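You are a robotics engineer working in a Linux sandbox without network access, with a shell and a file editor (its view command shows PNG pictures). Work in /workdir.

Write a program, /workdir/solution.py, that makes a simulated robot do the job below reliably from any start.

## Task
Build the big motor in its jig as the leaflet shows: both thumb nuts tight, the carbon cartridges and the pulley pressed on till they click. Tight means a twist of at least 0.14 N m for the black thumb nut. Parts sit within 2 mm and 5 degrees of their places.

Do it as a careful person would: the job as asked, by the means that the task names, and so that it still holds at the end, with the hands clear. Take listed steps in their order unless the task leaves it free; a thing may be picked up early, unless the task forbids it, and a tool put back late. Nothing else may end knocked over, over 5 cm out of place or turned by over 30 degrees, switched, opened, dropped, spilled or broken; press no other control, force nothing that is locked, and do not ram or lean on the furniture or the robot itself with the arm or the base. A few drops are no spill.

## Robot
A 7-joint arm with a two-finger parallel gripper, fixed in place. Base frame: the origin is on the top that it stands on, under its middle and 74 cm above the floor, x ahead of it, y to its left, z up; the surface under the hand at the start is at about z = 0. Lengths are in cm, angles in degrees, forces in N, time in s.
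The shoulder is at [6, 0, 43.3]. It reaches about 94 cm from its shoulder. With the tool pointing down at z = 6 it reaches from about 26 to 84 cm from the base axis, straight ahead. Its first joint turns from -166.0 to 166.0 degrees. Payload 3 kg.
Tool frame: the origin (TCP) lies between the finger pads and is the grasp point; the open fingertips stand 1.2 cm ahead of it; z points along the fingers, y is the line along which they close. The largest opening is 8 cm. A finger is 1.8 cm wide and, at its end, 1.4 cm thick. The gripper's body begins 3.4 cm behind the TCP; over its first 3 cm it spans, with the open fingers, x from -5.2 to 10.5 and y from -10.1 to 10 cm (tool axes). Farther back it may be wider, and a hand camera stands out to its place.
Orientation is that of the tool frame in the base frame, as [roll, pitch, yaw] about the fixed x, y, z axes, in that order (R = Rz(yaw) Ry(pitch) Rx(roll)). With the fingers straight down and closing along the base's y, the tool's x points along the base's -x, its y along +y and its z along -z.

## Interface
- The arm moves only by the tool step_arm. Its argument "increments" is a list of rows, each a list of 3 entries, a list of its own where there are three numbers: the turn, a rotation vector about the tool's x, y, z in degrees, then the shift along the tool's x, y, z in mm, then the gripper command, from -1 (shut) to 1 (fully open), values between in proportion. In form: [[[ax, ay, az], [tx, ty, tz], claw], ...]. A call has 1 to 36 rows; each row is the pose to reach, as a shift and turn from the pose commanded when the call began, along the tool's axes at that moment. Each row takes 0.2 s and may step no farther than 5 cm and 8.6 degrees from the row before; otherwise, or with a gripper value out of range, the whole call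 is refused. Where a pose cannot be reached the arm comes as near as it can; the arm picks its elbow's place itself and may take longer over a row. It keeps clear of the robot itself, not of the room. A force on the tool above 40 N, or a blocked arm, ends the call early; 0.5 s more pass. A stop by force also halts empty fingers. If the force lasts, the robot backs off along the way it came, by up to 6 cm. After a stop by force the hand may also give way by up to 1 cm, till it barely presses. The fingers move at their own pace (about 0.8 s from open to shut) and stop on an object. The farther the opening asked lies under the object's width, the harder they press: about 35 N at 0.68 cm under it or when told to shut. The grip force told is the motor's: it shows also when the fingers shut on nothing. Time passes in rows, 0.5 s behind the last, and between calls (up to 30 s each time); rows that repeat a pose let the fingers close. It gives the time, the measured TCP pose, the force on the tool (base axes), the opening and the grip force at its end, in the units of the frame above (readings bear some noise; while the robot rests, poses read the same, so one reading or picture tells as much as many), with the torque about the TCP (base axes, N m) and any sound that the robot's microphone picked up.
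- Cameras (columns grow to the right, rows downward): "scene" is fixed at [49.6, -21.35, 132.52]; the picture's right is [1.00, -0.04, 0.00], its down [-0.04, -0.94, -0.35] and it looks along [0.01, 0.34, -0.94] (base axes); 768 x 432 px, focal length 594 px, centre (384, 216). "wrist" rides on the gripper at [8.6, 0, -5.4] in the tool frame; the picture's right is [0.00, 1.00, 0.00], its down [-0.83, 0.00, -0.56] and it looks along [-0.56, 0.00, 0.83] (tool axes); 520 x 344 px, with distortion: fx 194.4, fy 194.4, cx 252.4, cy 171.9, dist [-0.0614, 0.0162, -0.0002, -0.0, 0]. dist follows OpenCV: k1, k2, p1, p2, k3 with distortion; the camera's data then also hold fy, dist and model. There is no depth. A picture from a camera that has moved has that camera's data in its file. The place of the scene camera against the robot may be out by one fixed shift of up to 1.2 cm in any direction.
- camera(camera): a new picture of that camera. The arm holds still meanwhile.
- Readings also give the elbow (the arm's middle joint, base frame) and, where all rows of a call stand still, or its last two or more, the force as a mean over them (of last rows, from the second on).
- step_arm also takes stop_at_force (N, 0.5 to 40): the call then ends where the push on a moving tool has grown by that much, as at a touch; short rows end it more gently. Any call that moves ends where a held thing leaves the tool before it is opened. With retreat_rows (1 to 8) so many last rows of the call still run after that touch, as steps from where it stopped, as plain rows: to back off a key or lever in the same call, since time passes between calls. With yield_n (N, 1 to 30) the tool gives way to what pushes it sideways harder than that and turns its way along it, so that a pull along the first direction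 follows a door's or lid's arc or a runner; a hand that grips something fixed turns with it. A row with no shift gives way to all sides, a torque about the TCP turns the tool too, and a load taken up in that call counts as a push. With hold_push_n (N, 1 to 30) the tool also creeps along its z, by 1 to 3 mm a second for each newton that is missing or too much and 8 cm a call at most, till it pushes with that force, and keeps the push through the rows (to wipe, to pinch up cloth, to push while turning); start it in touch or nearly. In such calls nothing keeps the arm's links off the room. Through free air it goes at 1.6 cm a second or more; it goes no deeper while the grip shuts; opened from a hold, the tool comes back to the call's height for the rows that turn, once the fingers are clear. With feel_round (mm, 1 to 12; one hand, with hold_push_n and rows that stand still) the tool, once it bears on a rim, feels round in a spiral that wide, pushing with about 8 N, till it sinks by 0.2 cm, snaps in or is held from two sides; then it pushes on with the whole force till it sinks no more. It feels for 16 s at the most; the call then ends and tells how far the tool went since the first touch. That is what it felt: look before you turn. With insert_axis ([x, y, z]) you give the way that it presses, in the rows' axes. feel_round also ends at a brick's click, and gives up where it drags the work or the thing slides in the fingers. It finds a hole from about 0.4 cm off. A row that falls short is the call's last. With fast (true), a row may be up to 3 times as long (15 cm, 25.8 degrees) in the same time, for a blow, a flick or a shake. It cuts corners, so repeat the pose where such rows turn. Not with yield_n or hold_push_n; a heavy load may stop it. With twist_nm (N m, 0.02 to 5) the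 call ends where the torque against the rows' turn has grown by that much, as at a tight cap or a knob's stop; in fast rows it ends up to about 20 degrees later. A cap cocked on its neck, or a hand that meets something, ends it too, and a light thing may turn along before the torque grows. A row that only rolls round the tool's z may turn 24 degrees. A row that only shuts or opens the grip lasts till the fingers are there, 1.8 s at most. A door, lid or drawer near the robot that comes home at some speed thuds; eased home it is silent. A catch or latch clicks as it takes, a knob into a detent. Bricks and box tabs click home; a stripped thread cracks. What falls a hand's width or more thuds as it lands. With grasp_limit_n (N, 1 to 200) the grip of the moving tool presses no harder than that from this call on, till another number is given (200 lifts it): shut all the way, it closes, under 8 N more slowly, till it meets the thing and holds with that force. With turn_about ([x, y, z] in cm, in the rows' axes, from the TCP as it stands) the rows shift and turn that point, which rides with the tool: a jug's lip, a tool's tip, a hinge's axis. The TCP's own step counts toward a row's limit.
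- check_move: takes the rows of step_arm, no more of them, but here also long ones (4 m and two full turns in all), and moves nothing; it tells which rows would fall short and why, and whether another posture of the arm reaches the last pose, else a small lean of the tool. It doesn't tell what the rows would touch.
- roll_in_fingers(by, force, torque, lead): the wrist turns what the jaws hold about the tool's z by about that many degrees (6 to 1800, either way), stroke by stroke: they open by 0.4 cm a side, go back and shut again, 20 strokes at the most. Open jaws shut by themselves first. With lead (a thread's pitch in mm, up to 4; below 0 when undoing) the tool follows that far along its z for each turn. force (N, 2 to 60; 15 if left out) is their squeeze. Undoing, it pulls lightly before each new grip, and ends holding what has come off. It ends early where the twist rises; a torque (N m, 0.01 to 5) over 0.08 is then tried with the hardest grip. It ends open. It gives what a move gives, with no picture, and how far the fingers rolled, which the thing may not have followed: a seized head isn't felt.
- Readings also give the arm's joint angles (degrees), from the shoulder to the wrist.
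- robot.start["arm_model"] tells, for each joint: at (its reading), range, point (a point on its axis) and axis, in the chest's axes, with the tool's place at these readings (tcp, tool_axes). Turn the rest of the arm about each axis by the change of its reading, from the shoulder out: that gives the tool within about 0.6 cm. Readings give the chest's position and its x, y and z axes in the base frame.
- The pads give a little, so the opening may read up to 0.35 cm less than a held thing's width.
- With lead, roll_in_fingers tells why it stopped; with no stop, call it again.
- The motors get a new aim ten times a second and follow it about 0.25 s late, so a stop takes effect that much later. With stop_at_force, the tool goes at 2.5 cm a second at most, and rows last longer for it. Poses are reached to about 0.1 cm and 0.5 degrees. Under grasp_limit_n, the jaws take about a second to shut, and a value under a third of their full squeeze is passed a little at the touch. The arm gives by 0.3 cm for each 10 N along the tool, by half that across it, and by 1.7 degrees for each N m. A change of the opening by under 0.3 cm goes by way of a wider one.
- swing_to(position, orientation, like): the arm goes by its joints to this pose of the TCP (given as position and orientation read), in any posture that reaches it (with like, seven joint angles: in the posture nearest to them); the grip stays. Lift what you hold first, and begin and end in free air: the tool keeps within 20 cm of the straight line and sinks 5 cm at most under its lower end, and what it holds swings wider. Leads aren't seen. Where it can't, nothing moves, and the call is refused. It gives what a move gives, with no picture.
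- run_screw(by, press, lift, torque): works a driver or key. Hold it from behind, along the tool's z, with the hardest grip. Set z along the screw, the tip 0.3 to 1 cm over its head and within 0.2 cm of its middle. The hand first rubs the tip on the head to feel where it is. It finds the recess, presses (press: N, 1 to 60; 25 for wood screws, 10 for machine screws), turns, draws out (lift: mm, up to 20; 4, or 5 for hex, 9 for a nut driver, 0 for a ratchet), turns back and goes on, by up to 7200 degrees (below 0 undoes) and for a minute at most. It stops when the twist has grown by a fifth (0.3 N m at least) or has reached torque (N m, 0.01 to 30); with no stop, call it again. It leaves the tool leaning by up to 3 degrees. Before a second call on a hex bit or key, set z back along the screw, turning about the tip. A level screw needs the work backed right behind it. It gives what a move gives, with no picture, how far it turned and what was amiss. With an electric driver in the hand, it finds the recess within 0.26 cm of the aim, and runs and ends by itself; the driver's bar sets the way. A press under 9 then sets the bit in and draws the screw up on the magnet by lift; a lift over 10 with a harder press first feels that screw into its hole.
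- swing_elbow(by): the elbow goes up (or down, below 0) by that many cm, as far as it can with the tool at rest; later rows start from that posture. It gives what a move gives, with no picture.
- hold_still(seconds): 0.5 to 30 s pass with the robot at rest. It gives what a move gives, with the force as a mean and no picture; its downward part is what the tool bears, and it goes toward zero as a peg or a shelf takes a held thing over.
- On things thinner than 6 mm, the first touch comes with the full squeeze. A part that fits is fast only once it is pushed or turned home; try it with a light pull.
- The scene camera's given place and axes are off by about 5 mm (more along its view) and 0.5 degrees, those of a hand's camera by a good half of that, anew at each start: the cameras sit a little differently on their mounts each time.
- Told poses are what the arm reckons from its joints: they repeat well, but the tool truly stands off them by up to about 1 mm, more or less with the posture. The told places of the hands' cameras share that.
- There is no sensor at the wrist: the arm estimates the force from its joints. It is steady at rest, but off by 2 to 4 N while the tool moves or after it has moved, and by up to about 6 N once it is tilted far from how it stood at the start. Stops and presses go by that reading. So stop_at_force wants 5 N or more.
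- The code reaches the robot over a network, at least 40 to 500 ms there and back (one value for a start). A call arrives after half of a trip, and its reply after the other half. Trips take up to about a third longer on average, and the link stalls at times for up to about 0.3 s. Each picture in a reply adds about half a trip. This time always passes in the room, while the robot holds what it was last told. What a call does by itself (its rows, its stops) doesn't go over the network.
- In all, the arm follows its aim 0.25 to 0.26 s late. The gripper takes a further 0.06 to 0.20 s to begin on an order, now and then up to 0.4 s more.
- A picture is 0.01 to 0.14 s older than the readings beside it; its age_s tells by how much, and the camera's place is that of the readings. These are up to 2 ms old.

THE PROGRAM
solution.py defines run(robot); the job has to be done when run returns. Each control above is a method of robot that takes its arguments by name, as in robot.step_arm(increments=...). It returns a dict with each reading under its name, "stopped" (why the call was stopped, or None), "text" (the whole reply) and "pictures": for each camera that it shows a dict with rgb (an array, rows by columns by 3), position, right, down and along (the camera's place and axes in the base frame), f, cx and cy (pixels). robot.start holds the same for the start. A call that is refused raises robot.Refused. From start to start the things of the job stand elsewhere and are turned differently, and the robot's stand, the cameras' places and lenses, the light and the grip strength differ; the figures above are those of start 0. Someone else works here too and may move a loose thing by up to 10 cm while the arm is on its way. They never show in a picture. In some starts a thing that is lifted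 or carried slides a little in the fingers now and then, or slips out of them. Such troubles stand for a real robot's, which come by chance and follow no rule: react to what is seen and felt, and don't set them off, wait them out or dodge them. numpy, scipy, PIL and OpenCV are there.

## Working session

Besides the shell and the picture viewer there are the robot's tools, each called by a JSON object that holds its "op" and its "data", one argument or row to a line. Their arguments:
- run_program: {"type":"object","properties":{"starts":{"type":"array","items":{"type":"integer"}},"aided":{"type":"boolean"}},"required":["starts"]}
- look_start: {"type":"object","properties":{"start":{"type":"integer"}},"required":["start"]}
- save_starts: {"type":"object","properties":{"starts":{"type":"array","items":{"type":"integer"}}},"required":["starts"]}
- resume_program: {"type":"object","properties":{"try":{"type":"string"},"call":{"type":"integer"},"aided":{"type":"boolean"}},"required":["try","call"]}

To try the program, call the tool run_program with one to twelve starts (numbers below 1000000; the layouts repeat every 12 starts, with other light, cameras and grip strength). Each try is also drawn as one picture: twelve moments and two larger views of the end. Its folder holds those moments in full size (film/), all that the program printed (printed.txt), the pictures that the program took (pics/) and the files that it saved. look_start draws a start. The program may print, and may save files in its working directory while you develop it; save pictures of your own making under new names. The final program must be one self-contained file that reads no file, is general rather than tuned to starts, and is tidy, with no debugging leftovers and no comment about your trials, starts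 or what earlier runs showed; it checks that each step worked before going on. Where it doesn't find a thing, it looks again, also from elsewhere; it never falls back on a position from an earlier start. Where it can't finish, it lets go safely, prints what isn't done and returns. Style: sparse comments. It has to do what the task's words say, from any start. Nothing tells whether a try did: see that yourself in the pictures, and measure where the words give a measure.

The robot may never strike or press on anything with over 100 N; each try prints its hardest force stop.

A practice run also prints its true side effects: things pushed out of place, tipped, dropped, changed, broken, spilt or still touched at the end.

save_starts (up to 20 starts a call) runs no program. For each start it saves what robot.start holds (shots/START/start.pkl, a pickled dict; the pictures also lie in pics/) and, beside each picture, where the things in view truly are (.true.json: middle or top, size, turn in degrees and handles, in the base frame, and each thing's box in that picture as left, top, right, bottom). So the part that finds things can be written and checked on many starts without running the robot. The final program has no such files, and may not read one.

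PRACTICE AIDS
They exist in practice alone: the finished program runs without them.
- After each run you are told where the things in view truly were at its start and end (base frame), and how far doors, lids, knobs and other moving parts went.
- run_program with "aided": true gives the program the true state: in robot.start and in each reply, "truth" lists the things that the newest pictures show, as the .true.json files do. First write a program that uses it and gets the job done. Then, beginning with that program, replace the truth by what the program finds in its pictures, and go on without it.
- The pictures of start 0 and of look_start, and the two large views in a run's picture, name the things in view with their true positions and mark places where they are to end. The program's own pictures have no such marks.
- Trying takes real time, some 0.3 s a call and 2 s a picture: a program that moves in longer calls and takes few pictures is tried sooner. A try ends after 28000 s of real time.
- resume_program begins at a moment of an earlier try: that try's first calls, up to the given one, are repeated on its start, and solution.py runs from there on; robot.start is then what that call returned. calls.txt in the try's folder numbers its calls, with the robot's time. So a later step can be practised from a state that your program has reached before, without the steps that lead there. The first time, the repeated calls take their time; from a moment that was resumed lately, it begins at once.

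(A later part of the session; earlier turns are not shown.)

```bash
cd /workdir; cat src/a_geom.py src/b_models.py src/c_view.py
```

```text
import contextlib
import functools
import itertools
import math

import cv2
import numpy as np
from scipy.spatial import ConvexHull
from scipy.spatial.transform import Rotation

X, Y, Z = np.eye(3)


# ---------------------------------------------------------------- geometry

def unit(v):
    v = np.asarray(v, float)
    return v / np.maximum(np.linalg.norm(v, axis=-1, keepdims=True), 1e-12)


def norm(v):
    return float(np.linalg.norm(v))


def angle(a, b):
    return float(np.degrees(np.arccos(np.clip(unit(a) @ unit(b), -1, 1))))


def wrap(a, period=360.):
    return (a + period / 2) % period - period / 2


def heading(v):
    return float(np.degrees(np.arctan2(v[1], v[0])))


def rot(v):
    return cv2.Rodrigues(np.radians(np.asarray(v, float)))[0]


def rotvec(R):
    return np.degrees(Rotation.from_matrix(R).as_rotvec())


def turn_onto(a, b):
    n = np.cross(a, b)
    if norm(n) < 1e-9:
        n = np.cross(a, X if abs(a[0]) < .9 else Y)
    return rot(unit(n) * angle(a, b))


class Pose:
    def __init__(self, p=(0, 0, 0), R=None):
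        self.p = np.array(p, float)
        self.R = np.eye(3) if R is None else np.array(R, float)

    def __matmul__(self, other):
        return Pose(self(other.p), self.R @ other.R)

    def __call__(self, points):
        return np.asarray(points, float) @ self.R.T + self.p

    def local(self, points):
        return (np.asarray(points, float) - self.p) @ self.R

    def inv(self):
        return Pose(-self.p @ self.R, self.R.T)

    def moved(self, shift):
        return Pose(self.p + shift, self.R)

    def turned(self, v, about=None):
        R, about = rot(v), self.p if about is None else about
        return Pose(about + R @ (self.p - about), R @ self.R)

    def toward(self, other, share):
        return Pose(self.p + share * (other.p - self.p), self.R @ rot(share * rotvec(self.R.T @ other.R)))

    def gap(self, other):
        return norm(self.p - other.p), norm(rotvec(self.R.T @ other.R))

    @property
    def axis(self):
        return self.R[:, 2]

    @property
    def yaw(self):
        return heading(self.R[:, 0])


def at(x=0., y=0., z=0., yaw=0.):
    return Pose((x, y, z), rot(Z * yaw))


def arc(r, a0=0., a1=360., n=24, centre=(0, 0)):
    a = np.radians(np.linspace(a0, a1, n, endpoint=abs(a1 - a0) < 360))
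    return np.column_stack([np.cos(a), np.sin(a)]) * np.reshape(r, (-1, 1)) + centre


def rectangle(dx, dy, centre=(0, 0)):
    return np.array([(-1, -1), (1, -1), (1, 1), (-1, 1)]) * (dx / 2, dy / 2) + centre


def spaced(a, b, step):
    n = max(1, int(round(norm(np.subtract(b, a)) / step)))
    return a + np.subtract(b, a) * ((np.arange(n) + .5) / n)[:, None]


def lifted(xy, z):
    return np.column_stack([xy, np.broadcast_to(z, len(xy))])


def thinned(P, cell):
    return P[np.unique(np.round(P / cell), axis=0, return_index=True)[1]]


class Outline:
    """Signed distance to plane loops, kept as a table."""

    def __init__(self, loops):
        corners = np.vstack(loops)
        self.cell = max(.02, np.ptp(corners, axis=0).max() / 400)
        self.lo = corners.min(0) - 2
        self.size = np.ceil((corners.max(0) + 2 - self.lo) / self.cell).astype(int)
        inside = np.zeros(self.size[::-1], np.uint8)
        cv2.fillPoly(inside, [np.round((k - self.lo) / self.cell * 16).astype(np.int32) for k in loops], 1, shift=4)
        self.table = (cv2.distanceTransform(1 - inside, cv2.DIST_L2, 0)
                      - cv2.distanceTransform(inside, cv2.DIST_L2, 0) + inside) * self.cell

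    def __call__(self, u, v):
        u, v = (u - self.lo[0]) / self.cell, (v - self.lo[1]) / self.cell
        i, j = np.clip(u, 0, self.size[0] - 1), np.clip(v, 0, self.size[1] - 1)
        return self.table[(j + .5).astype(int), (i + .5).astype(int)] + np.hypot(u - i, v - j) * self.cell


class Lathe:
    """A turned body. The profile runs anticlockwise as (radius, height, material up to the next corner)."""

    def __init__(self, profile, centre=(0, 0)):
        self.centre = np.array([*centre, 0.])
        self.rz = np.array([k[:2] for k in profile], float)
        self.materials = [k[2] for k in profile]
        self.outline = Outline([np.where(self.rz[:, :1] == 0, self.rz - (1, 0), self.rz)])
        step = np.roll(self.rz, -1, 0) - self.rz
        self.normals = unit(step[:, ::-1] * (1, -1))
        self.spans = [(a, a + s, n, m) for a, s, n, m in zip(self.rz, step, self.normals, self.materials)
                      if max(a[0], a[0] + s[0]) > 0]

    def distance(self, P):
        return self.outline(np.hypot(P[..., 0] - self.centre[0], P[..., 1] - self.centre[1]), P[..., 2])

    def edges(self, eye, step):
        eye = eye - self.centre
        for k, (r, z) in enumerate(self.rz):
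            plain = self.materials[k] == self.materials[k - 1] and self.normals[k] @ self.normals[k - 1] > .9
            if r > 0 and not plain:
                ring = arc(1, n=max(10, int(6.3 * r / step)))
                yield lifted(r * ring, z) + self.centre, lifted(ring[:, ::-1] * (-1, 1), 0)
        for a, b, n, _ in self.spans:
            reach = np.hypot(*eye[:2]) * n[0]
            if n[0] > .3 and abs(a[0] * n[0] + (a[1] - eye[2]) * n[1]) < reach and norm(b - a) > .2:
                half = np.arccos((a[0] * n[0] + (a[1] - eye[2]) * n[1]) / reach)
                for phi in np.arctan2(eye[1], eye[0]) + half * np.array([-1, 1]):
                    a3, b3 = (np.array([r * np.cos(phi), r * np.sin(phi), z]) for r, z in (a, b))
                    P = spaced(a3, b3, step)
                    yield P + self.centre, np.tile(unit(b3 - a3), (len(P), 1))

    def surface(self, step):
        for a, b, n, material in self.spans:
            for r, z in spaced(a, b, step):
                ring = arc(1, n=max(4, int(6.3 * r / step)))
                yield lifted(r * ring, z) + self.centre, lifted(n[0] * ring, n[1]), material, norm(b - a)


class Prism:
    """An upright extrusion of an anticlockwise loop, with clockwise loops as holes."""

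    def __init__(self, loop, z0, z1, material, holes=()):
        self.loops = [np.array(k, float) for k in (loop, *holes)]
        self.z0, self.z1, self.material = z0, z1, material
        self.outline = Outline(self.loops)

    def distance(self, P):
        a, b = self.outline(P[..., 0], P[..., 1]), np.maximum(self.z0 - P[..., 2], P[..., 2] - self.z1)
        return np.where((a > 0) & (b > 0), np.hypot(a, b), np.maximum(a, b))

    def rim(self, loop, step):
        closed = np.vstack([loop, loop[:1]])
        run = np.r_[0, np.cumsum(np.linalg.norm(np.diff(closed, axis=0), axis=1))]
        s = spaced(np.zeros(1), run[-1:], min(step, run[-1] / 10))[:, 0]
        k = np.searchsorted(run, s) - 1
        along = unit(closed[k + 1] - closed[k])
        return closed[k] + along * (s - run[k])[:, None], along

    def edges(self, eye, step):
        for loop in self.loops:
            xy, along = self.rim(loop, step)
            for z in (self.z1, self.z0)[:1 + (self.z1 - self.z0 > .15)]:
                yield lifted(xy, z), lifted(along, 0)
            out = unit(np.roll(loop, -1, 0) - loop)[:, ::-1] * (1, -1)
            facing = np.sum(out * (eye[:2] - loop), 1) > 0
            marked = (np.sum(out * np.roll(out, 1, 0), 1) < .5) | (facing != np.roll(facing, 1))
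            if self.z1 - self.z0 > .4 and marked.any():
                z = spaced(np.array([self.z0]), np.array([self.z1]), step)[:, 0]
                P = lifted(np.repeat(loop[marked], len(z), 0), np.tile(z, marked.sum()))
                yield P, np.tile(Z, (len(P), 1))

    def surface(self, step):
        lo, hi = self.loops[0].min(0), self.loops[0].max(0)
        grid = np.mgrid[lo[0] + step / 3:hi[0]:step, lo[1] + step / 3:hi[1]:step].reshape(2, -1).T
        depth = -self.outline(*grid.T)
        grid = grid[depth > min(.1, depth.max(initial=0) / 2)]
        for z, n in ((self.z1, Z), (self.z0, -Z)):
            yield lifted(grid, z), np.tile(n, (len(grid), 1)), self.material, 2 * depth.max(initial=0)
        xy, along = self.rim(self.loops[0], step)
        for z in spaced(np.array([self.z0]), np.array([self.z1]), step)[:, 0]:
            yield lifted(xy, z), lifted(along[:, ::-1] * (1, -1), 0), self.material, self.z1 - self.z0


class Shape:
    """Bodies joined into one. `filled` adds room that is taken up by details with no edges to go by."""

    def __init__(self, *bodies, step=.25, filled=None):
        self.bodies = bodies
        patches = [k for b in bodies for k in b.surface(step)]
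        P = np.vstack([k[0] for k in patches])
        N = np.vstack([k[1] for k in patches])
        bare = self.distance(P + .08 * N) > 0
        self.points, self.normals = P[bare], N[bare]
        self.materials = np.concatenate([[k[2]] * len(k[0]) for k in patches])[bare]
        self.areas = step * np.concatenate([[min(step, k[3])] * len(k[0]) for k in patches])[bare]
        corners = np.vstack([k[0] for b in bodies + (filled,) if b for k in b.edges(50 * Z, step)])
        self.cloud = np.vstack([thinned(corners, .2), thinned(self.points, .7)])
        self.hull = corners[ConvexHull(corners).vertices]
        self.middle = (corners.min(0) + corners.max(0)) / 2
        self.radius = np.linalg.norm(corners - self.middle, axis=1).max()
        self.height = corners[:, 2].max()

    def distance(self, P):
        return np.min([b.distance(P) for b in self.bodies], 0)

    def edges(self, eye, step):
        found = [k for b in self.bodies for k in b.edges(eye, step)]
        P, T = (np.vstack(k) for k in zip(*found))
        keep = (self.distance(P) > -.05) & ~self.hides(P, eye)
        return P[keep], T[keep]

    def hides(self, P, eye, slack=.035):
        ray = unit(eye - P)
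        mid = np.sum((self.middle - P) * ray, 1)
        half = self.radius ** 2 - np.sum((P + mid[:, None] * ray - self.middle) ** 2, 1)
        near = (half > 0) & (mid + np.sqrt(np.abs(half)) > 0)
        hidden = np.zeros(len(P), bool)
        if near.any():
            half = np.sqrt(half[near])
            t0, t1 = np.maximum(.06, mid[near] - half), mid[near] + half
            t = t0[:, None] + (t1 - t0)[:, None] * np.linspace(0, 1, int(10 + 11 * min(self.radius, 6)))
            depth = self.distance(P[near, None] + t[..., None] * ray[near, None])
            hidden[near] = (depth < np.where(t < .6, -slack, -.005)).any(1)
        return hidden


class Group:
    """Shapes at fixed places, to be fitted as one."""

    def __init__(self, members, middle):
        self.members, self.middle = members, middle

    def edges(self, eye, step):
        found = []
        for shape, pose in self.members:
            P, T = shape.edges(pose.local(eye), step)
            P, T = pose(P), T @ pose.R.T
            for other, place in self.members:
                if place is not pose:
                    bare = ~other.hides(place.local(P), place.local(eye))
                    P, T = P[bare], T[bare]
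            found.append((P, T))
        return [np.vstack(k) for k in zip(*found)]


class Convex:
    def __init__(self, corners):
        self.corners = np.array(corners, float)
        self.planes = np.unique(ConvexHull(self.corners).equations.round(5), axis=0)

    def distance(self, P):
        return (P @ self.planes[:, :3].T + self.planes[:, 3]).max(-1)

    def hides(self, P, eye, margin):
        a = P @ self.planes[:, :3].T + self.planes[:, 3] - margin
        b = self.planes[:, :3] @ eye + self.planes[:, 3] - margin
        t = a / np.where(np.abs(a - b) < 1e-9, 1e-9, a - b)
        return np.where(a > b, t, 0).max(1).clip(0) < np.where(a < b, t, 1).min(1).clip(None, 1)

    def rims(self, step):
        on = np.abs(self.corners @ self.planes[:, :3].T + self.planes[:, 3]) < 1e-3
        pairs = itertools.combinations(range(len(on)), 2)
        return np.vstack([spaced(*self.corners[[i, j]], step) for i, j in pairs if (on[i] & on[j]).sum() > 1])


def block(xs, ys, zs):
    return list(itertools.product(xs, ys, zs))


# ---------------------------------------------------------------- the hand

FINGER = [Convex(block((-.9, .9), (0, 1.45), (-.6, 1.2))),
          Convex(block((-.95, .95), (.7, 1.5), (-.55,)) + block((-1.05, 1.05), (1.6, 2.65), (-2.3,))),
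          Convex(block((-1.05, 1.05), (1., 2.65), (-2.2, -3.5)))]
PALM = Convex(block((-1.45, 1.45), (-9.2, 9.2), (-3.4,)) + block((-1.8, 1.8), (-10.1, 10.1), (-4.1,))
              + block((-2.2, 2.2), (-9.6, 9.6), (-9.6,)))
BODY = [PALM,
        Convex(block((-5.3, -2.9), (-1.62, 1.62), (-4.45, -9.))),
        Convex([(x, y, -d) for x, d in ((7.5, 6.3), (10.1, 4.8), (11.4, 6.9), (8.8, 8.4)) for y in (-1.3, 1.3)]),
        Convex([(x, y, -d) for x, d in ((2., 8.), (8., 6.4), (8.8, 8.4), (2., 9.6)) for y in (-.6, .6)]),
        Convex(block((-2.6, 2.6), (-9.6, 9.6), (-7.5, -9.6))),
        Convex(np.vstack([lifted(arc(r, n=8), z) for r, z in ((4.8, -9.5), (6.5, -13.), (6.5, -27.))]))]
FINGER_CORNERS, BODY_CORNERS = (np.vstack([k.corners for k in pieces]) for pieces in (FINGER, BODY))


def finger_corners(width):
    one = FINGER_CORNERS + Y * width / 2
    return np.vstack([one, one * (1, -1, 1)])


def finger_distances(Q, width):
    Q = np.stack([Q[..., 0], np.abs(Q[..., 1]) - width / 2, Q[..., 2]], -1)
    return np.min([piece.distance(Q) for piece in FINGER], 0)


def body_distances(Q):
    return np.min([piece.distance(Q) for piece in BODY], 0)


def finger_distance(Q, width):
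    return finger_distances(Q[(np.abs(Q[:, 0]) < 3) & (np.abs(Q[:, 2] + 1) < 4)], width).min(initial=2.)


def body_distance(Q):
    return body_distances(Q[Q[:, 2] < -1.4]).min(initial=2.)


# ---------------------------------------------------------------- the parts

UPRIGHT, SIDE, OVER = Y * 0, Y * 90, Y * 180


def hole(r, x=0., y=0.):
    return arc(r, 360, 0, 20, (x, y))


def sector(inner, outer, middle, half):
    return np.vstack([arc(outer, middle - half, middle + half, 14), arc(inner, middle + half, middle - half, 14)])


def turned(material, *corners, centre=(0, 0)):
    return Lathe([k if len(k) == 3 else (*k, material) for k in corners], centre)


def post(material, r, z0, z1, centre, bore=0., floor=0.):
    top = [(bore, z1), (bore, floor), (0, floor)] if bore else [(0, z1)]
    return turned(material, (0, z0), (r, z0), (r, z1), *top, centre=centre)


class Hold:
    """The pads close along `closing` on a part that is `width` thick along the line from a to b."""

    def __init__(self, a, b, width, closing=Y, cost=0., bites=(.85, .45)):
        self.a, self.b = (np.array(k, float) if np.ndim(k) else k * Z for k in (a, b))
        self.width, self.closing, self.cost, self.bites = width, np.array(closing, float), cost, bites


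def by_faces(radius, height):
    return Hold((-radius, 0, height / 2), (radius, 0, height / 2), height, Z, 2., (.85,))


class Kind:
    """`turns` equal looks per turn (0: round). `rests` are the ways it may lie, `stands` those it can be put down in."""

    def __init__(self, name, shape, holds, rests, turns=0, reversible=False, squeeze=15., stands=(UPRIGHT,)):
< truncated lines 382-397 >
...0))] * (self.reversible and flips)
        return [k @ at(yaw=a) for k in poses for a in range(0, 360, 360 // self.turns if self.turns else step)]

    def nearest(self, pose, wish):
        """Of the poses in which the part fills the same space, the one most like the wish."""
        poses = self.stances(pose, 360)
        if not self.turns:
            poses = [Pose(k.p, turn_onto(wish.axis, k.axis) @ wish.R) for k in poses]
        return min(poses, key=lambda k: k.gap(wish)[1])


def pole_kind(colour):
    holds = [Hold((*(1.82 * u), 0), (*(1.82 * u), 4.2), .77, (*u, 0), cost, ())
             for u, cost in zip(arc(1, 65, 115, 3), (1.5, 0, 1.5))]
    holds += [Hold((0, 1.28, 0), (0, 1.28, 4.2), 3.58, X, 1., (.8, .5, .26)),
              Hold((-.9, 1.9, 2.1), (.9, 1.9, 2.1), 4.2, Z, 2., (.75, .45, .2))]
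    rests = [X * 90, X * -90, rotvec(rot(X * 90) @ rot(Z * 105))]
    return Kind(colour + " pole piece", Shape(Prism(sector(1.69, 2.2, 90, 54.5), 0, 4.2, colour)), holds, rests,
                turns=1, reversible=True, squeeze=30., stands=[UPRIGHT, X * -90, X * 90])


BEARING = Kind("ball bearing", Shape(turned(
    "race", (.42, .1), (.52, 0), (.62, 0, "seal"), (.93, 0), (1.1, 0), (1.1, .7), (.93, .7, "seal"),
    (.62, .7), (.52, .7), (.42, .6))), [Hold(0, .7, 2.2), by_faces(1., .7)], [SIDE], reversible=True)
BLUE_POLE, RED_POLE = pole_kind("blue"), pole_kind("red")
ARMATURE = Kind("armature", Shape(turned(
    "mirror", (0, 0), (.29, 0), (.4, .12), (.4, 2.3, "mixed"), (1.52, 2.3, "mixed"), (1.52, 5., "mixed"),
    (.7, 5., "mixed"), (.7, 5.45, "mixed"), (2.26, 5.45, "copper"), (2.26, 5.73, "copper"), (.88, 5.75, "black"),
    (.4, 5.76), (.4, 10.8), (.29, 10.92), (0, 10.92))),
    [Hold(6.6, 10.9, .8)], [Y * 77, Y * 110], squeeze=30., stands=[Y * 77])
SPACER = Kind("brass spacer", Shape(turned(
    "brass", (.44, 0), (.64, 0), (.64, 1.6), (.44, 1.6))),
    [Hold(0, 1.6, 1.28)], [SIDE], reversible=True)
HOUSING = Kind("motor housing", Shape(turned("mirror", (2.45, 0), (2.65, 0), (2.65, 6), (2.45, 6)), step=.35),
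               [Hold(0, 6, 5.3, bites=())], [SIDE], reversible=True, squeeze=25.)
PLATE = Kind("end plate", Shape(
    Prism(rectangle(8.6, 5.4), 0, 1, "steel",
          [hole(.31, 3.3), hole(.31, -3.3), hole(.35, 0, 2.04), hole(.35, 0, -2.04), hole(.68)]),
    turned("steel", (1.12, 1), (1.33, 1), (1.33, 1.4), (1.12, 1.4)), step=.35),
    [Hold(0, 1, 5.4, bites=()), Hold((-4.3, 0, .5), (4.3, 0, .5), 5.4, cost=3., bites=(.35,))], [OVER, SIDE, X * 90], turns=2,
    squeeze=25., stands=[UPRIGHT, SIDE])
NUT = Kind("thumb nut", Shape(turned(
    "black", (.26, 0), (.65, 0), (.65, .4), (1.03, .4), (1.03, 1.4), (.26, 1.4))),
    [Hold(.4, 1.4, 2.05), by_faces(.65, 1.4)], [OVER, SIDE], stands=[UPRIGHT, SIDE])
CARTRIDGE = Kind("carbon cartridge", Shape(turned(
    "black", (0, 0), (.15, 0), (.28, .15), (.28, .5, "brass"), (.32, .5, "brass"), (.32, 1.6), (.58, 1.6), (.58, 2.75),
    (.52, 3), (.28, 3, "brass"), (0, 3)), step=.2), [Hold(2.1, 3, 1.2)], [SIDE, Y * 78, OVER], squeeze=30., stands=[Y * 78])
IMPELLER = Kind("impeller", Shape(
    turned("white", (.4, 0), (.68, 0), (.68, .92), (2.14, .92), (2.14, 1.07, "ribbed"), (.72, 1.07), (.72, 1.8), (.4, 1.8)),
    filled=turned("white", (.42, 1), (2.15, 1), (2.15, 1.8), (.42, 1.8))),
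    [Hold(.9, 1.8, 4.25)], [OVER, Y * 32, SIDE], stands=[UPRIGHT, SIDE])
PULLEY = Kind("pulley", Shape(turned(
    "brass", (0, .9), (.42, .9), (.42, 0), (1.2, 0), (1.2, .3), (.95, .7), (1.2, 1.1), (1.2, 1.4), (0, 1.4))),
    [Hold(0, 1.4, 2.4), by_faces(1.1, 1.4)], [OVER, SIDE], squeeze=30., stands=[UPRIGHT, SIDE])
KIT = {BEARING: 2, BLUE_POLE: 1, RED_POLE: 1, ARMATURE: 1, SPACER: 1, HOUSING: 1, PLATE: 1, NUT: 2, CARTRIDGE: 2,
       IMPELLER: 1, PULLEY: 1}


# ---------------------------------------------------------------- the jig, about the motor's axis at table level

BOARD_TOP, ROD_X, ROD_TOP = 1.8, 3.3, 10.6
BOARD = Convex(block((-36, 36), (-9, 23), (-1, BOARD_TOP)))
PLANK = Shape(Prism(rectangle(72, 32, (0, 7)), 0, BOARD_TOP, "wood"), step=2.)
LEAFLET = Convex(block((-33, 20), (24.5, 48), (0,)) + block((-33, 20), (39.3, 48), (27,)))
RAGS = [Convex(block((42, 64), (-10, 30), (0, 2)) + block((45, 64), (-8, 30), (5,))),
        Convex(block((20, 44), (26, 48), (0, 2)) + block((20, 44), (29, 48), (5,)))]
WORKSPACE = Convex(block((-48, 44), (-30, 28), (-1, 20)))
LABEL = Convex(block((-35.8, -25), (20.5, 23), (0, BOARD_TOP)))
STAND = Convex(block((-21, 14.6), (-12.6, 22.6), (6.8, 10.2)))
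SLOTS = [sector(1.61, 2.24, a, 58) for a in (90, 270)]
BELL = Shape(
    Prism(rectangle(8.4, 5.6), BOARD_TOP, 2.4, "steel", [hole(.63)]),
    Prism(rectangle(4, .13, (0, 2.735)), 2.35, 2.42, "red"), Prism(rectangle(4, .13, (0, -2.735)), 2.35, 2.42, "blue"),
    Prism(arc(2.4, n=48), 2.4, 3.3, "steel", [k[::-1] for k in SLOTS] + [arc(1.24, 360, 0, 36)]),
    Prism(SLOTS[0], 2.8, 2.9, "red"), Prism(SLOTS[1], 2.8, 2.9, "blue"),
    turned("steel", (.43, BOARD_TOP), (1.39, BOARD_TOP), (1.39, 3.2), (1.15, 3.2), (1.15, 2.95), (.43, 2.95)),
    *[turned("steel", (0, 2.4), (.21, 2.4), (.21, 9.3), (.25, 9.3), (.25, 10.5), (.15, ROD_TOP), (0, ROD_TOP),
             centre=(x, 0)) for x in (-ROD_X, ROD_X)], step=.3)
PEGS, CUP, SOCKETS = [(-12.5, -4.5), (12.5, -4.5)], (-13.5, 3.), [(18.6, -4.5), (23.6, -4.5)]
PEG_SHOULDER = 2.6
FIXTURES = [(Shape(body), at(*xy)) for body, places in (
    (Prism(rectangle(10.7, 7.8), BOARD_TOP, 2.6, "wood", [rectangle(8.6, 5.8)[::-1]]), [(0, 0)]),
    (turned("steel", (0, BOARD_TOP), (.5, BOARD_TOP), (.5, 2.6), (.33, 2.6), (.33, 3.25), (0, 3.25)), PEGS),
    (post("wood", 2., BOARD_TOP, 5.2, (0, 0), 1.55, BOARD_TOP + .1), [CUP]),
    (Prism(rectangle(.8, 6), BOARD_TOP, 3., "wood"), [(13, 4), (18, 4)]),
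    (post("wood", .85, BOARD_TOP, 3.6, (0, 0), .35, BOARD_TOP + .1), SOCKETS),
    (post("steel", .35, BOARD_TOP, 2.6, (0, 0)), [(-28.5, 4), (28.5, 4)])) for xy in places]


# ---------------------------------------------------------------- pictures and model fitting

class View:
    """A wrist picture. `mount` corrects the told camera pose; `tool` and `width` tell where the hand was."""

    def __init__(self, picture, tool, width, mount):
        axes = np.column_stack([picture[k] for k in ("right", "down", "along")])
        self.told = Pose(picture["position"], Rotation.from_matrix(axes).as_matrix())
        self.tool, self.width, self.mount = tool, width, mount
        self.focal = np.array([picture["f"], picture.get("fy", picture["f"])])
        self.centre = np.array([picture["cx"], picture["cy"]]) - .5
        self.dist = np.array(picture.get("dist", np.zeros(5)), float)
        self.rgb = picture["rgb"]
        self.smooth = cv2.GaussianBlur(self.rgb.astype(np.float32), (0, 0), .6)
        self.size = np.array(self.rgb.shape[1::-1])

    @property
    def camera(self):
        return self.told @ self.mount

    def project(self, P, camera=None):
        Q = (camera or self.camera).local(P)
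        x, y = Q[..., 0] / np.maximum(Q[..., 2], .1), Q[..., 1] / np.maximum(Q[..., 2], .1)
        k1, k2, p1, p2, k3 = self.dist
        r2 = np.minimum(x * x + y * y, 4)
        gain = 1 + r2 * (k1 + r2 * (k2 + r2 * k3))
        return np.stack([x * gain + 2 * p1 * x * y + p2 * (r2 + 2 * x * x),
                         y * gain + 2 * p2 * x * y + p1 * (r2 + 2 * y * y)], -1) * self.focal + self.centre

    def rays(self, every):
        """The line of sight of every so many pixels."""
        uv = np.mgrid[:self.size[1]:every, :self.size[0]:every][::-1].reshape(2, -1).T + (every - 1) / 2
        flat = cv2.undistortPoints(((uv - self.centre) / self.focal)[:, None], np.eye(3), self.dist)[:, 0]
        return unit(lifted(flat, 1)) @ self.camera.R.T

    def spread(self, flags, every):
        """Flags for the rays as a picture."""
        flags = flags.reshape(-(-self.size[::-1] // every))
        return flags.repeat(every, 0).repeat(every, 1)[:self.size[1], :self.size[0]]

    def scale(self, point):
        return self.focal[0] / norm(self.camera.p - point)

    def shows(self, P, margin=.25, border=4):
        uv = self.project(P)
        seen = ((uv > border) & (uv < self.size - 1 - border)).all(1) & (self.camera.local(P)[:, 2] > 1)
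        Q, eye = self.tool.local(P), self.tool.local(self.camera.p)
        seen &= ~PALM.hides(Q, eye, .3)
        for side in (1, -1):
            shift = Y * self.width / 2
            for piece in FINGER:
                seen &= ~piece.hides(Q * (1, side, 1) - shift, eye * (1, side, 1) - shift, margin)
        return seen


def sample(image, uv):
    flat = np.asarray(uv, np.float32).reshape(-1, 2)
    padded = np.vstack([flat, np.zeros((-len(flat) % 1024, 2), np.float32)]).reshape(-1, 1024, 2)
    if not len(flat):
        return np.zeros(uv.shape[:-1] + image.shape[2:], np.float32)
    out = cv2.remap(image, padded, None, cv2.INTER_LINEAR, borderMode=cv2.BORDER_REPLICATE)
    return out.reshape((-1,) + image.shape[2:])[:len(flat)].reshape(uv.shape[:-1] + image.shape[2:])


def seen_edges(view, shape, pose, others=(), spacing=2.5, margin=.25):
    """Edge points of a shape that the view shows: in the shape's frame, in pixels, and their normals."""
    eye = view.camera.p
    P, T = shape.edges(pose.local(eye), max(.12, spacing / view.scale(pose(shape.middle))))
    W = pose(P)
    keep = view.shows(W, margin)
    for other in others:
        keep[keep] = ~other.shape.hides(other.pose.local(W[keep]), other.pose.local(eye), .02)
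    P, T, W = P[keep], T[keep], W[keep]
    uv = view.project(W)
    along = unit(view.project(pose(P + .02 * T)) - uv)
    return P, uv, along[:, ::-1] * (1, -1)


def find_edges(view, uv, normal, reach):
    """Offset along each normal to the likeliest step in the picture, and how clear that step is."""
    s = np.arange(-reach - 1.5, reach + 1.51, .5)
    line = uv[:, None] + s[:, None] * normal[:, None]
    along = normal[:, None, ::-1] * (1, -1)
    colour = sum(sample(view.smooth, line + k * along) for k in (-.8, 0, .8)) / 3
    step = np.linalg.norm(colour[:, 2:] - colour[:, :-2], axis=2)
    step /= 12 + .25 * colour.mean((1, 2))[:, None]
    s, left, mid, right = s[2:-2], step[:, :-2], step[:, 1:-1], step[:, 2:]
    merit = np.where((mid >= left) & (mid > right), mid ** .7, 0) * np.exp(-.5 * (s / (.6 * reach)) ** 2)
    k, rows = merit.argmax(1), np.arange(len(uv))
    a, b, c = left[rows, k], mid[rows, k], right[rows, k]
    offset = s[k] + .25 * np.clip((a - c) / np.minimum(a - 2 * b + c, -1e-6), -1, 1)
    return offset, np.where(merit[rows, k] > 0, np.clip((b - .06) / .3, 0, 1), 0)


def nudged(pose, x, pivot, axes=np.eye(3)):
    """The pose after a shift x[:3] and a turn x[3:] about its point `pivot`, both in the given axes."""
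    return pose.turned(axes @ x[3:], pose(pivot)).moved(axes @ x[:3])


def leverage(view, W, normal, centre, axes=np.eye(3)):
    """Pixels that each edge point moves across its edge, per cm of shift and per degree of turn about the centre."""
    uv = view.project(W)
    push = np.column_stack([np.sum((view.project(W + .01 * k) - uv) * normal, 1) / .01 for k in np.eye(3)])
    return np.hstack([push @ axes, np.radians(np.cross(W - centre, push) @ axes)])


class Tracing:
    """The edges of a shape in one view, followed while its pose is corrected."""

    def __init__(self, view, shape, pose, others=(), margin=.25):
        self.view = view
        self.points, _, self.normal = seen_edges(view, shape, pose, others, margin=margin)

    def match(self, pose, reach):
        uv = self.view.project(pose(self.points))
        offset, self.clearness = find_edges(self.view, uv, self.normal, reach)
        self.found = uv + offset[:, None] * self.normal

    def misses(self, pose):
        return np.sum((self.found - self.view.project(pose(self.points))) * self.normal, 1)

    def weights(self, misses, reach):
        return self.clearness / (1 + (misses / max(.45, reach / 3)) ** 2) ** 2


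def refine(shape, pose, views, spread, axes=np.eye(3), others=lambda view: (), reaches=(3, 2, 1.5, 1.5), prior=None,
           margin=.25):
    """Fit the shape's edges to the views. `spread` is how far the pose may be off the prior, in cm and degrees."""
    prior, stiffness, traced = prior or pose, np.diag(1 / np.square(spread)), None
    for reach in reaches:
        if traced is None or traced.gap(pose)[0] > .15 or traced.gap(pose)[1] > 3:
            traced, tracings = pose, [Tracing(k, shape, pose, others(k), margin) for k in views]
        for k in tracings:
            k.match(pose, reach)
        J = np.vstack([leverage(k.view, pose(k.points), k.normal, pose(shape.middle), axes) for k in tracings])
        for _ in range(3):
            misses = [k.misses(pose) for k in tracings]
            weights = np.concatenate([k.weights(m, reach) for k, m in zip(tracings, misses)])
            off = np.r_[(pose(shape.middle) - prior(shape.middle)) @ axes, rotvec(pose.R @ prior.R.T) @ axes]
            x = np.linalg.solve(J.T @ (J * weights[:, None]) + stiffness,
                                J.T @ (weights * np.concatenate(misses)) - stiffness @ off)
            pose = nudged(pose, x, shape.middle, axes)
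    return pose


def calibrate(views, jig, mount, others):
    """Find the jig and the camera's true seat on the hand together. `mount` is corrected in place."""
    stiffness = np.diag(1 / np.square([3, 3, .05, .05, .05, 5, .3, .3, .6, .5, .5, .5]))
    for reach in (8, 7, 6, 5, 4, 4, 3, 3, 2, 2, 1.5, 1.5):
        tracings = [Tracing(k, BELL, jig, others(k)) for k in views]
        for k in tracings:
            k.match(jig, reach)
        J = np.vstack([np.hstack([leverage(v, jig(k.points), k.normal, jig.p),
                                  -leverage(v, jig(k.points), k.normal, v.camera.p, v.told.R)])
                       for v, k in zip(views, tracings)])
        for _ in range(4):
            misses = [k.misses(jig) for k in tracings]
            weights = np.concatenate([k.weights(m, reach) for k, m in zip(tracings, misses)])
            off = np.r_[0, 0, jig.p[2], rotvec(turn_onto(Z, jig.axis))[:2], 0, mount.p, rotvec(mount.R)]
            x = np.linalg.solve(J.T @ (J * weights[:, None]) + stiffness,
                                J.T @ (weights * np.concatenate(misses)) - stiffness @ off)
            jig, moved = nudged(jig, x[:6], Z * 0), nudged(mount, x[6:], Z * 0)
            mount.p, mount.R = moved.p, moved.R
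    misses = np.concatenate(misses)
    return at(*jig.p, jig.yaw), float(np.mean(np.abs(misses) < .7))


def agreement(shape, pose, views, others=lambda view: (), margin=.25):
    """For each edge point of the shape, how well the views show it just where it should be."""
    hits = []
    for view in views:
        tracing = Tracing(view, shape, pose, others(view), margin)
        tracing.match(pose, 1.5)
        hits.append(np.minimum(2.5 * tracing.clearness, 1) * np.exp(-.5 * (tracing.misses(pose) / .6) ** 2))
    return np.concatenate(hits)
```

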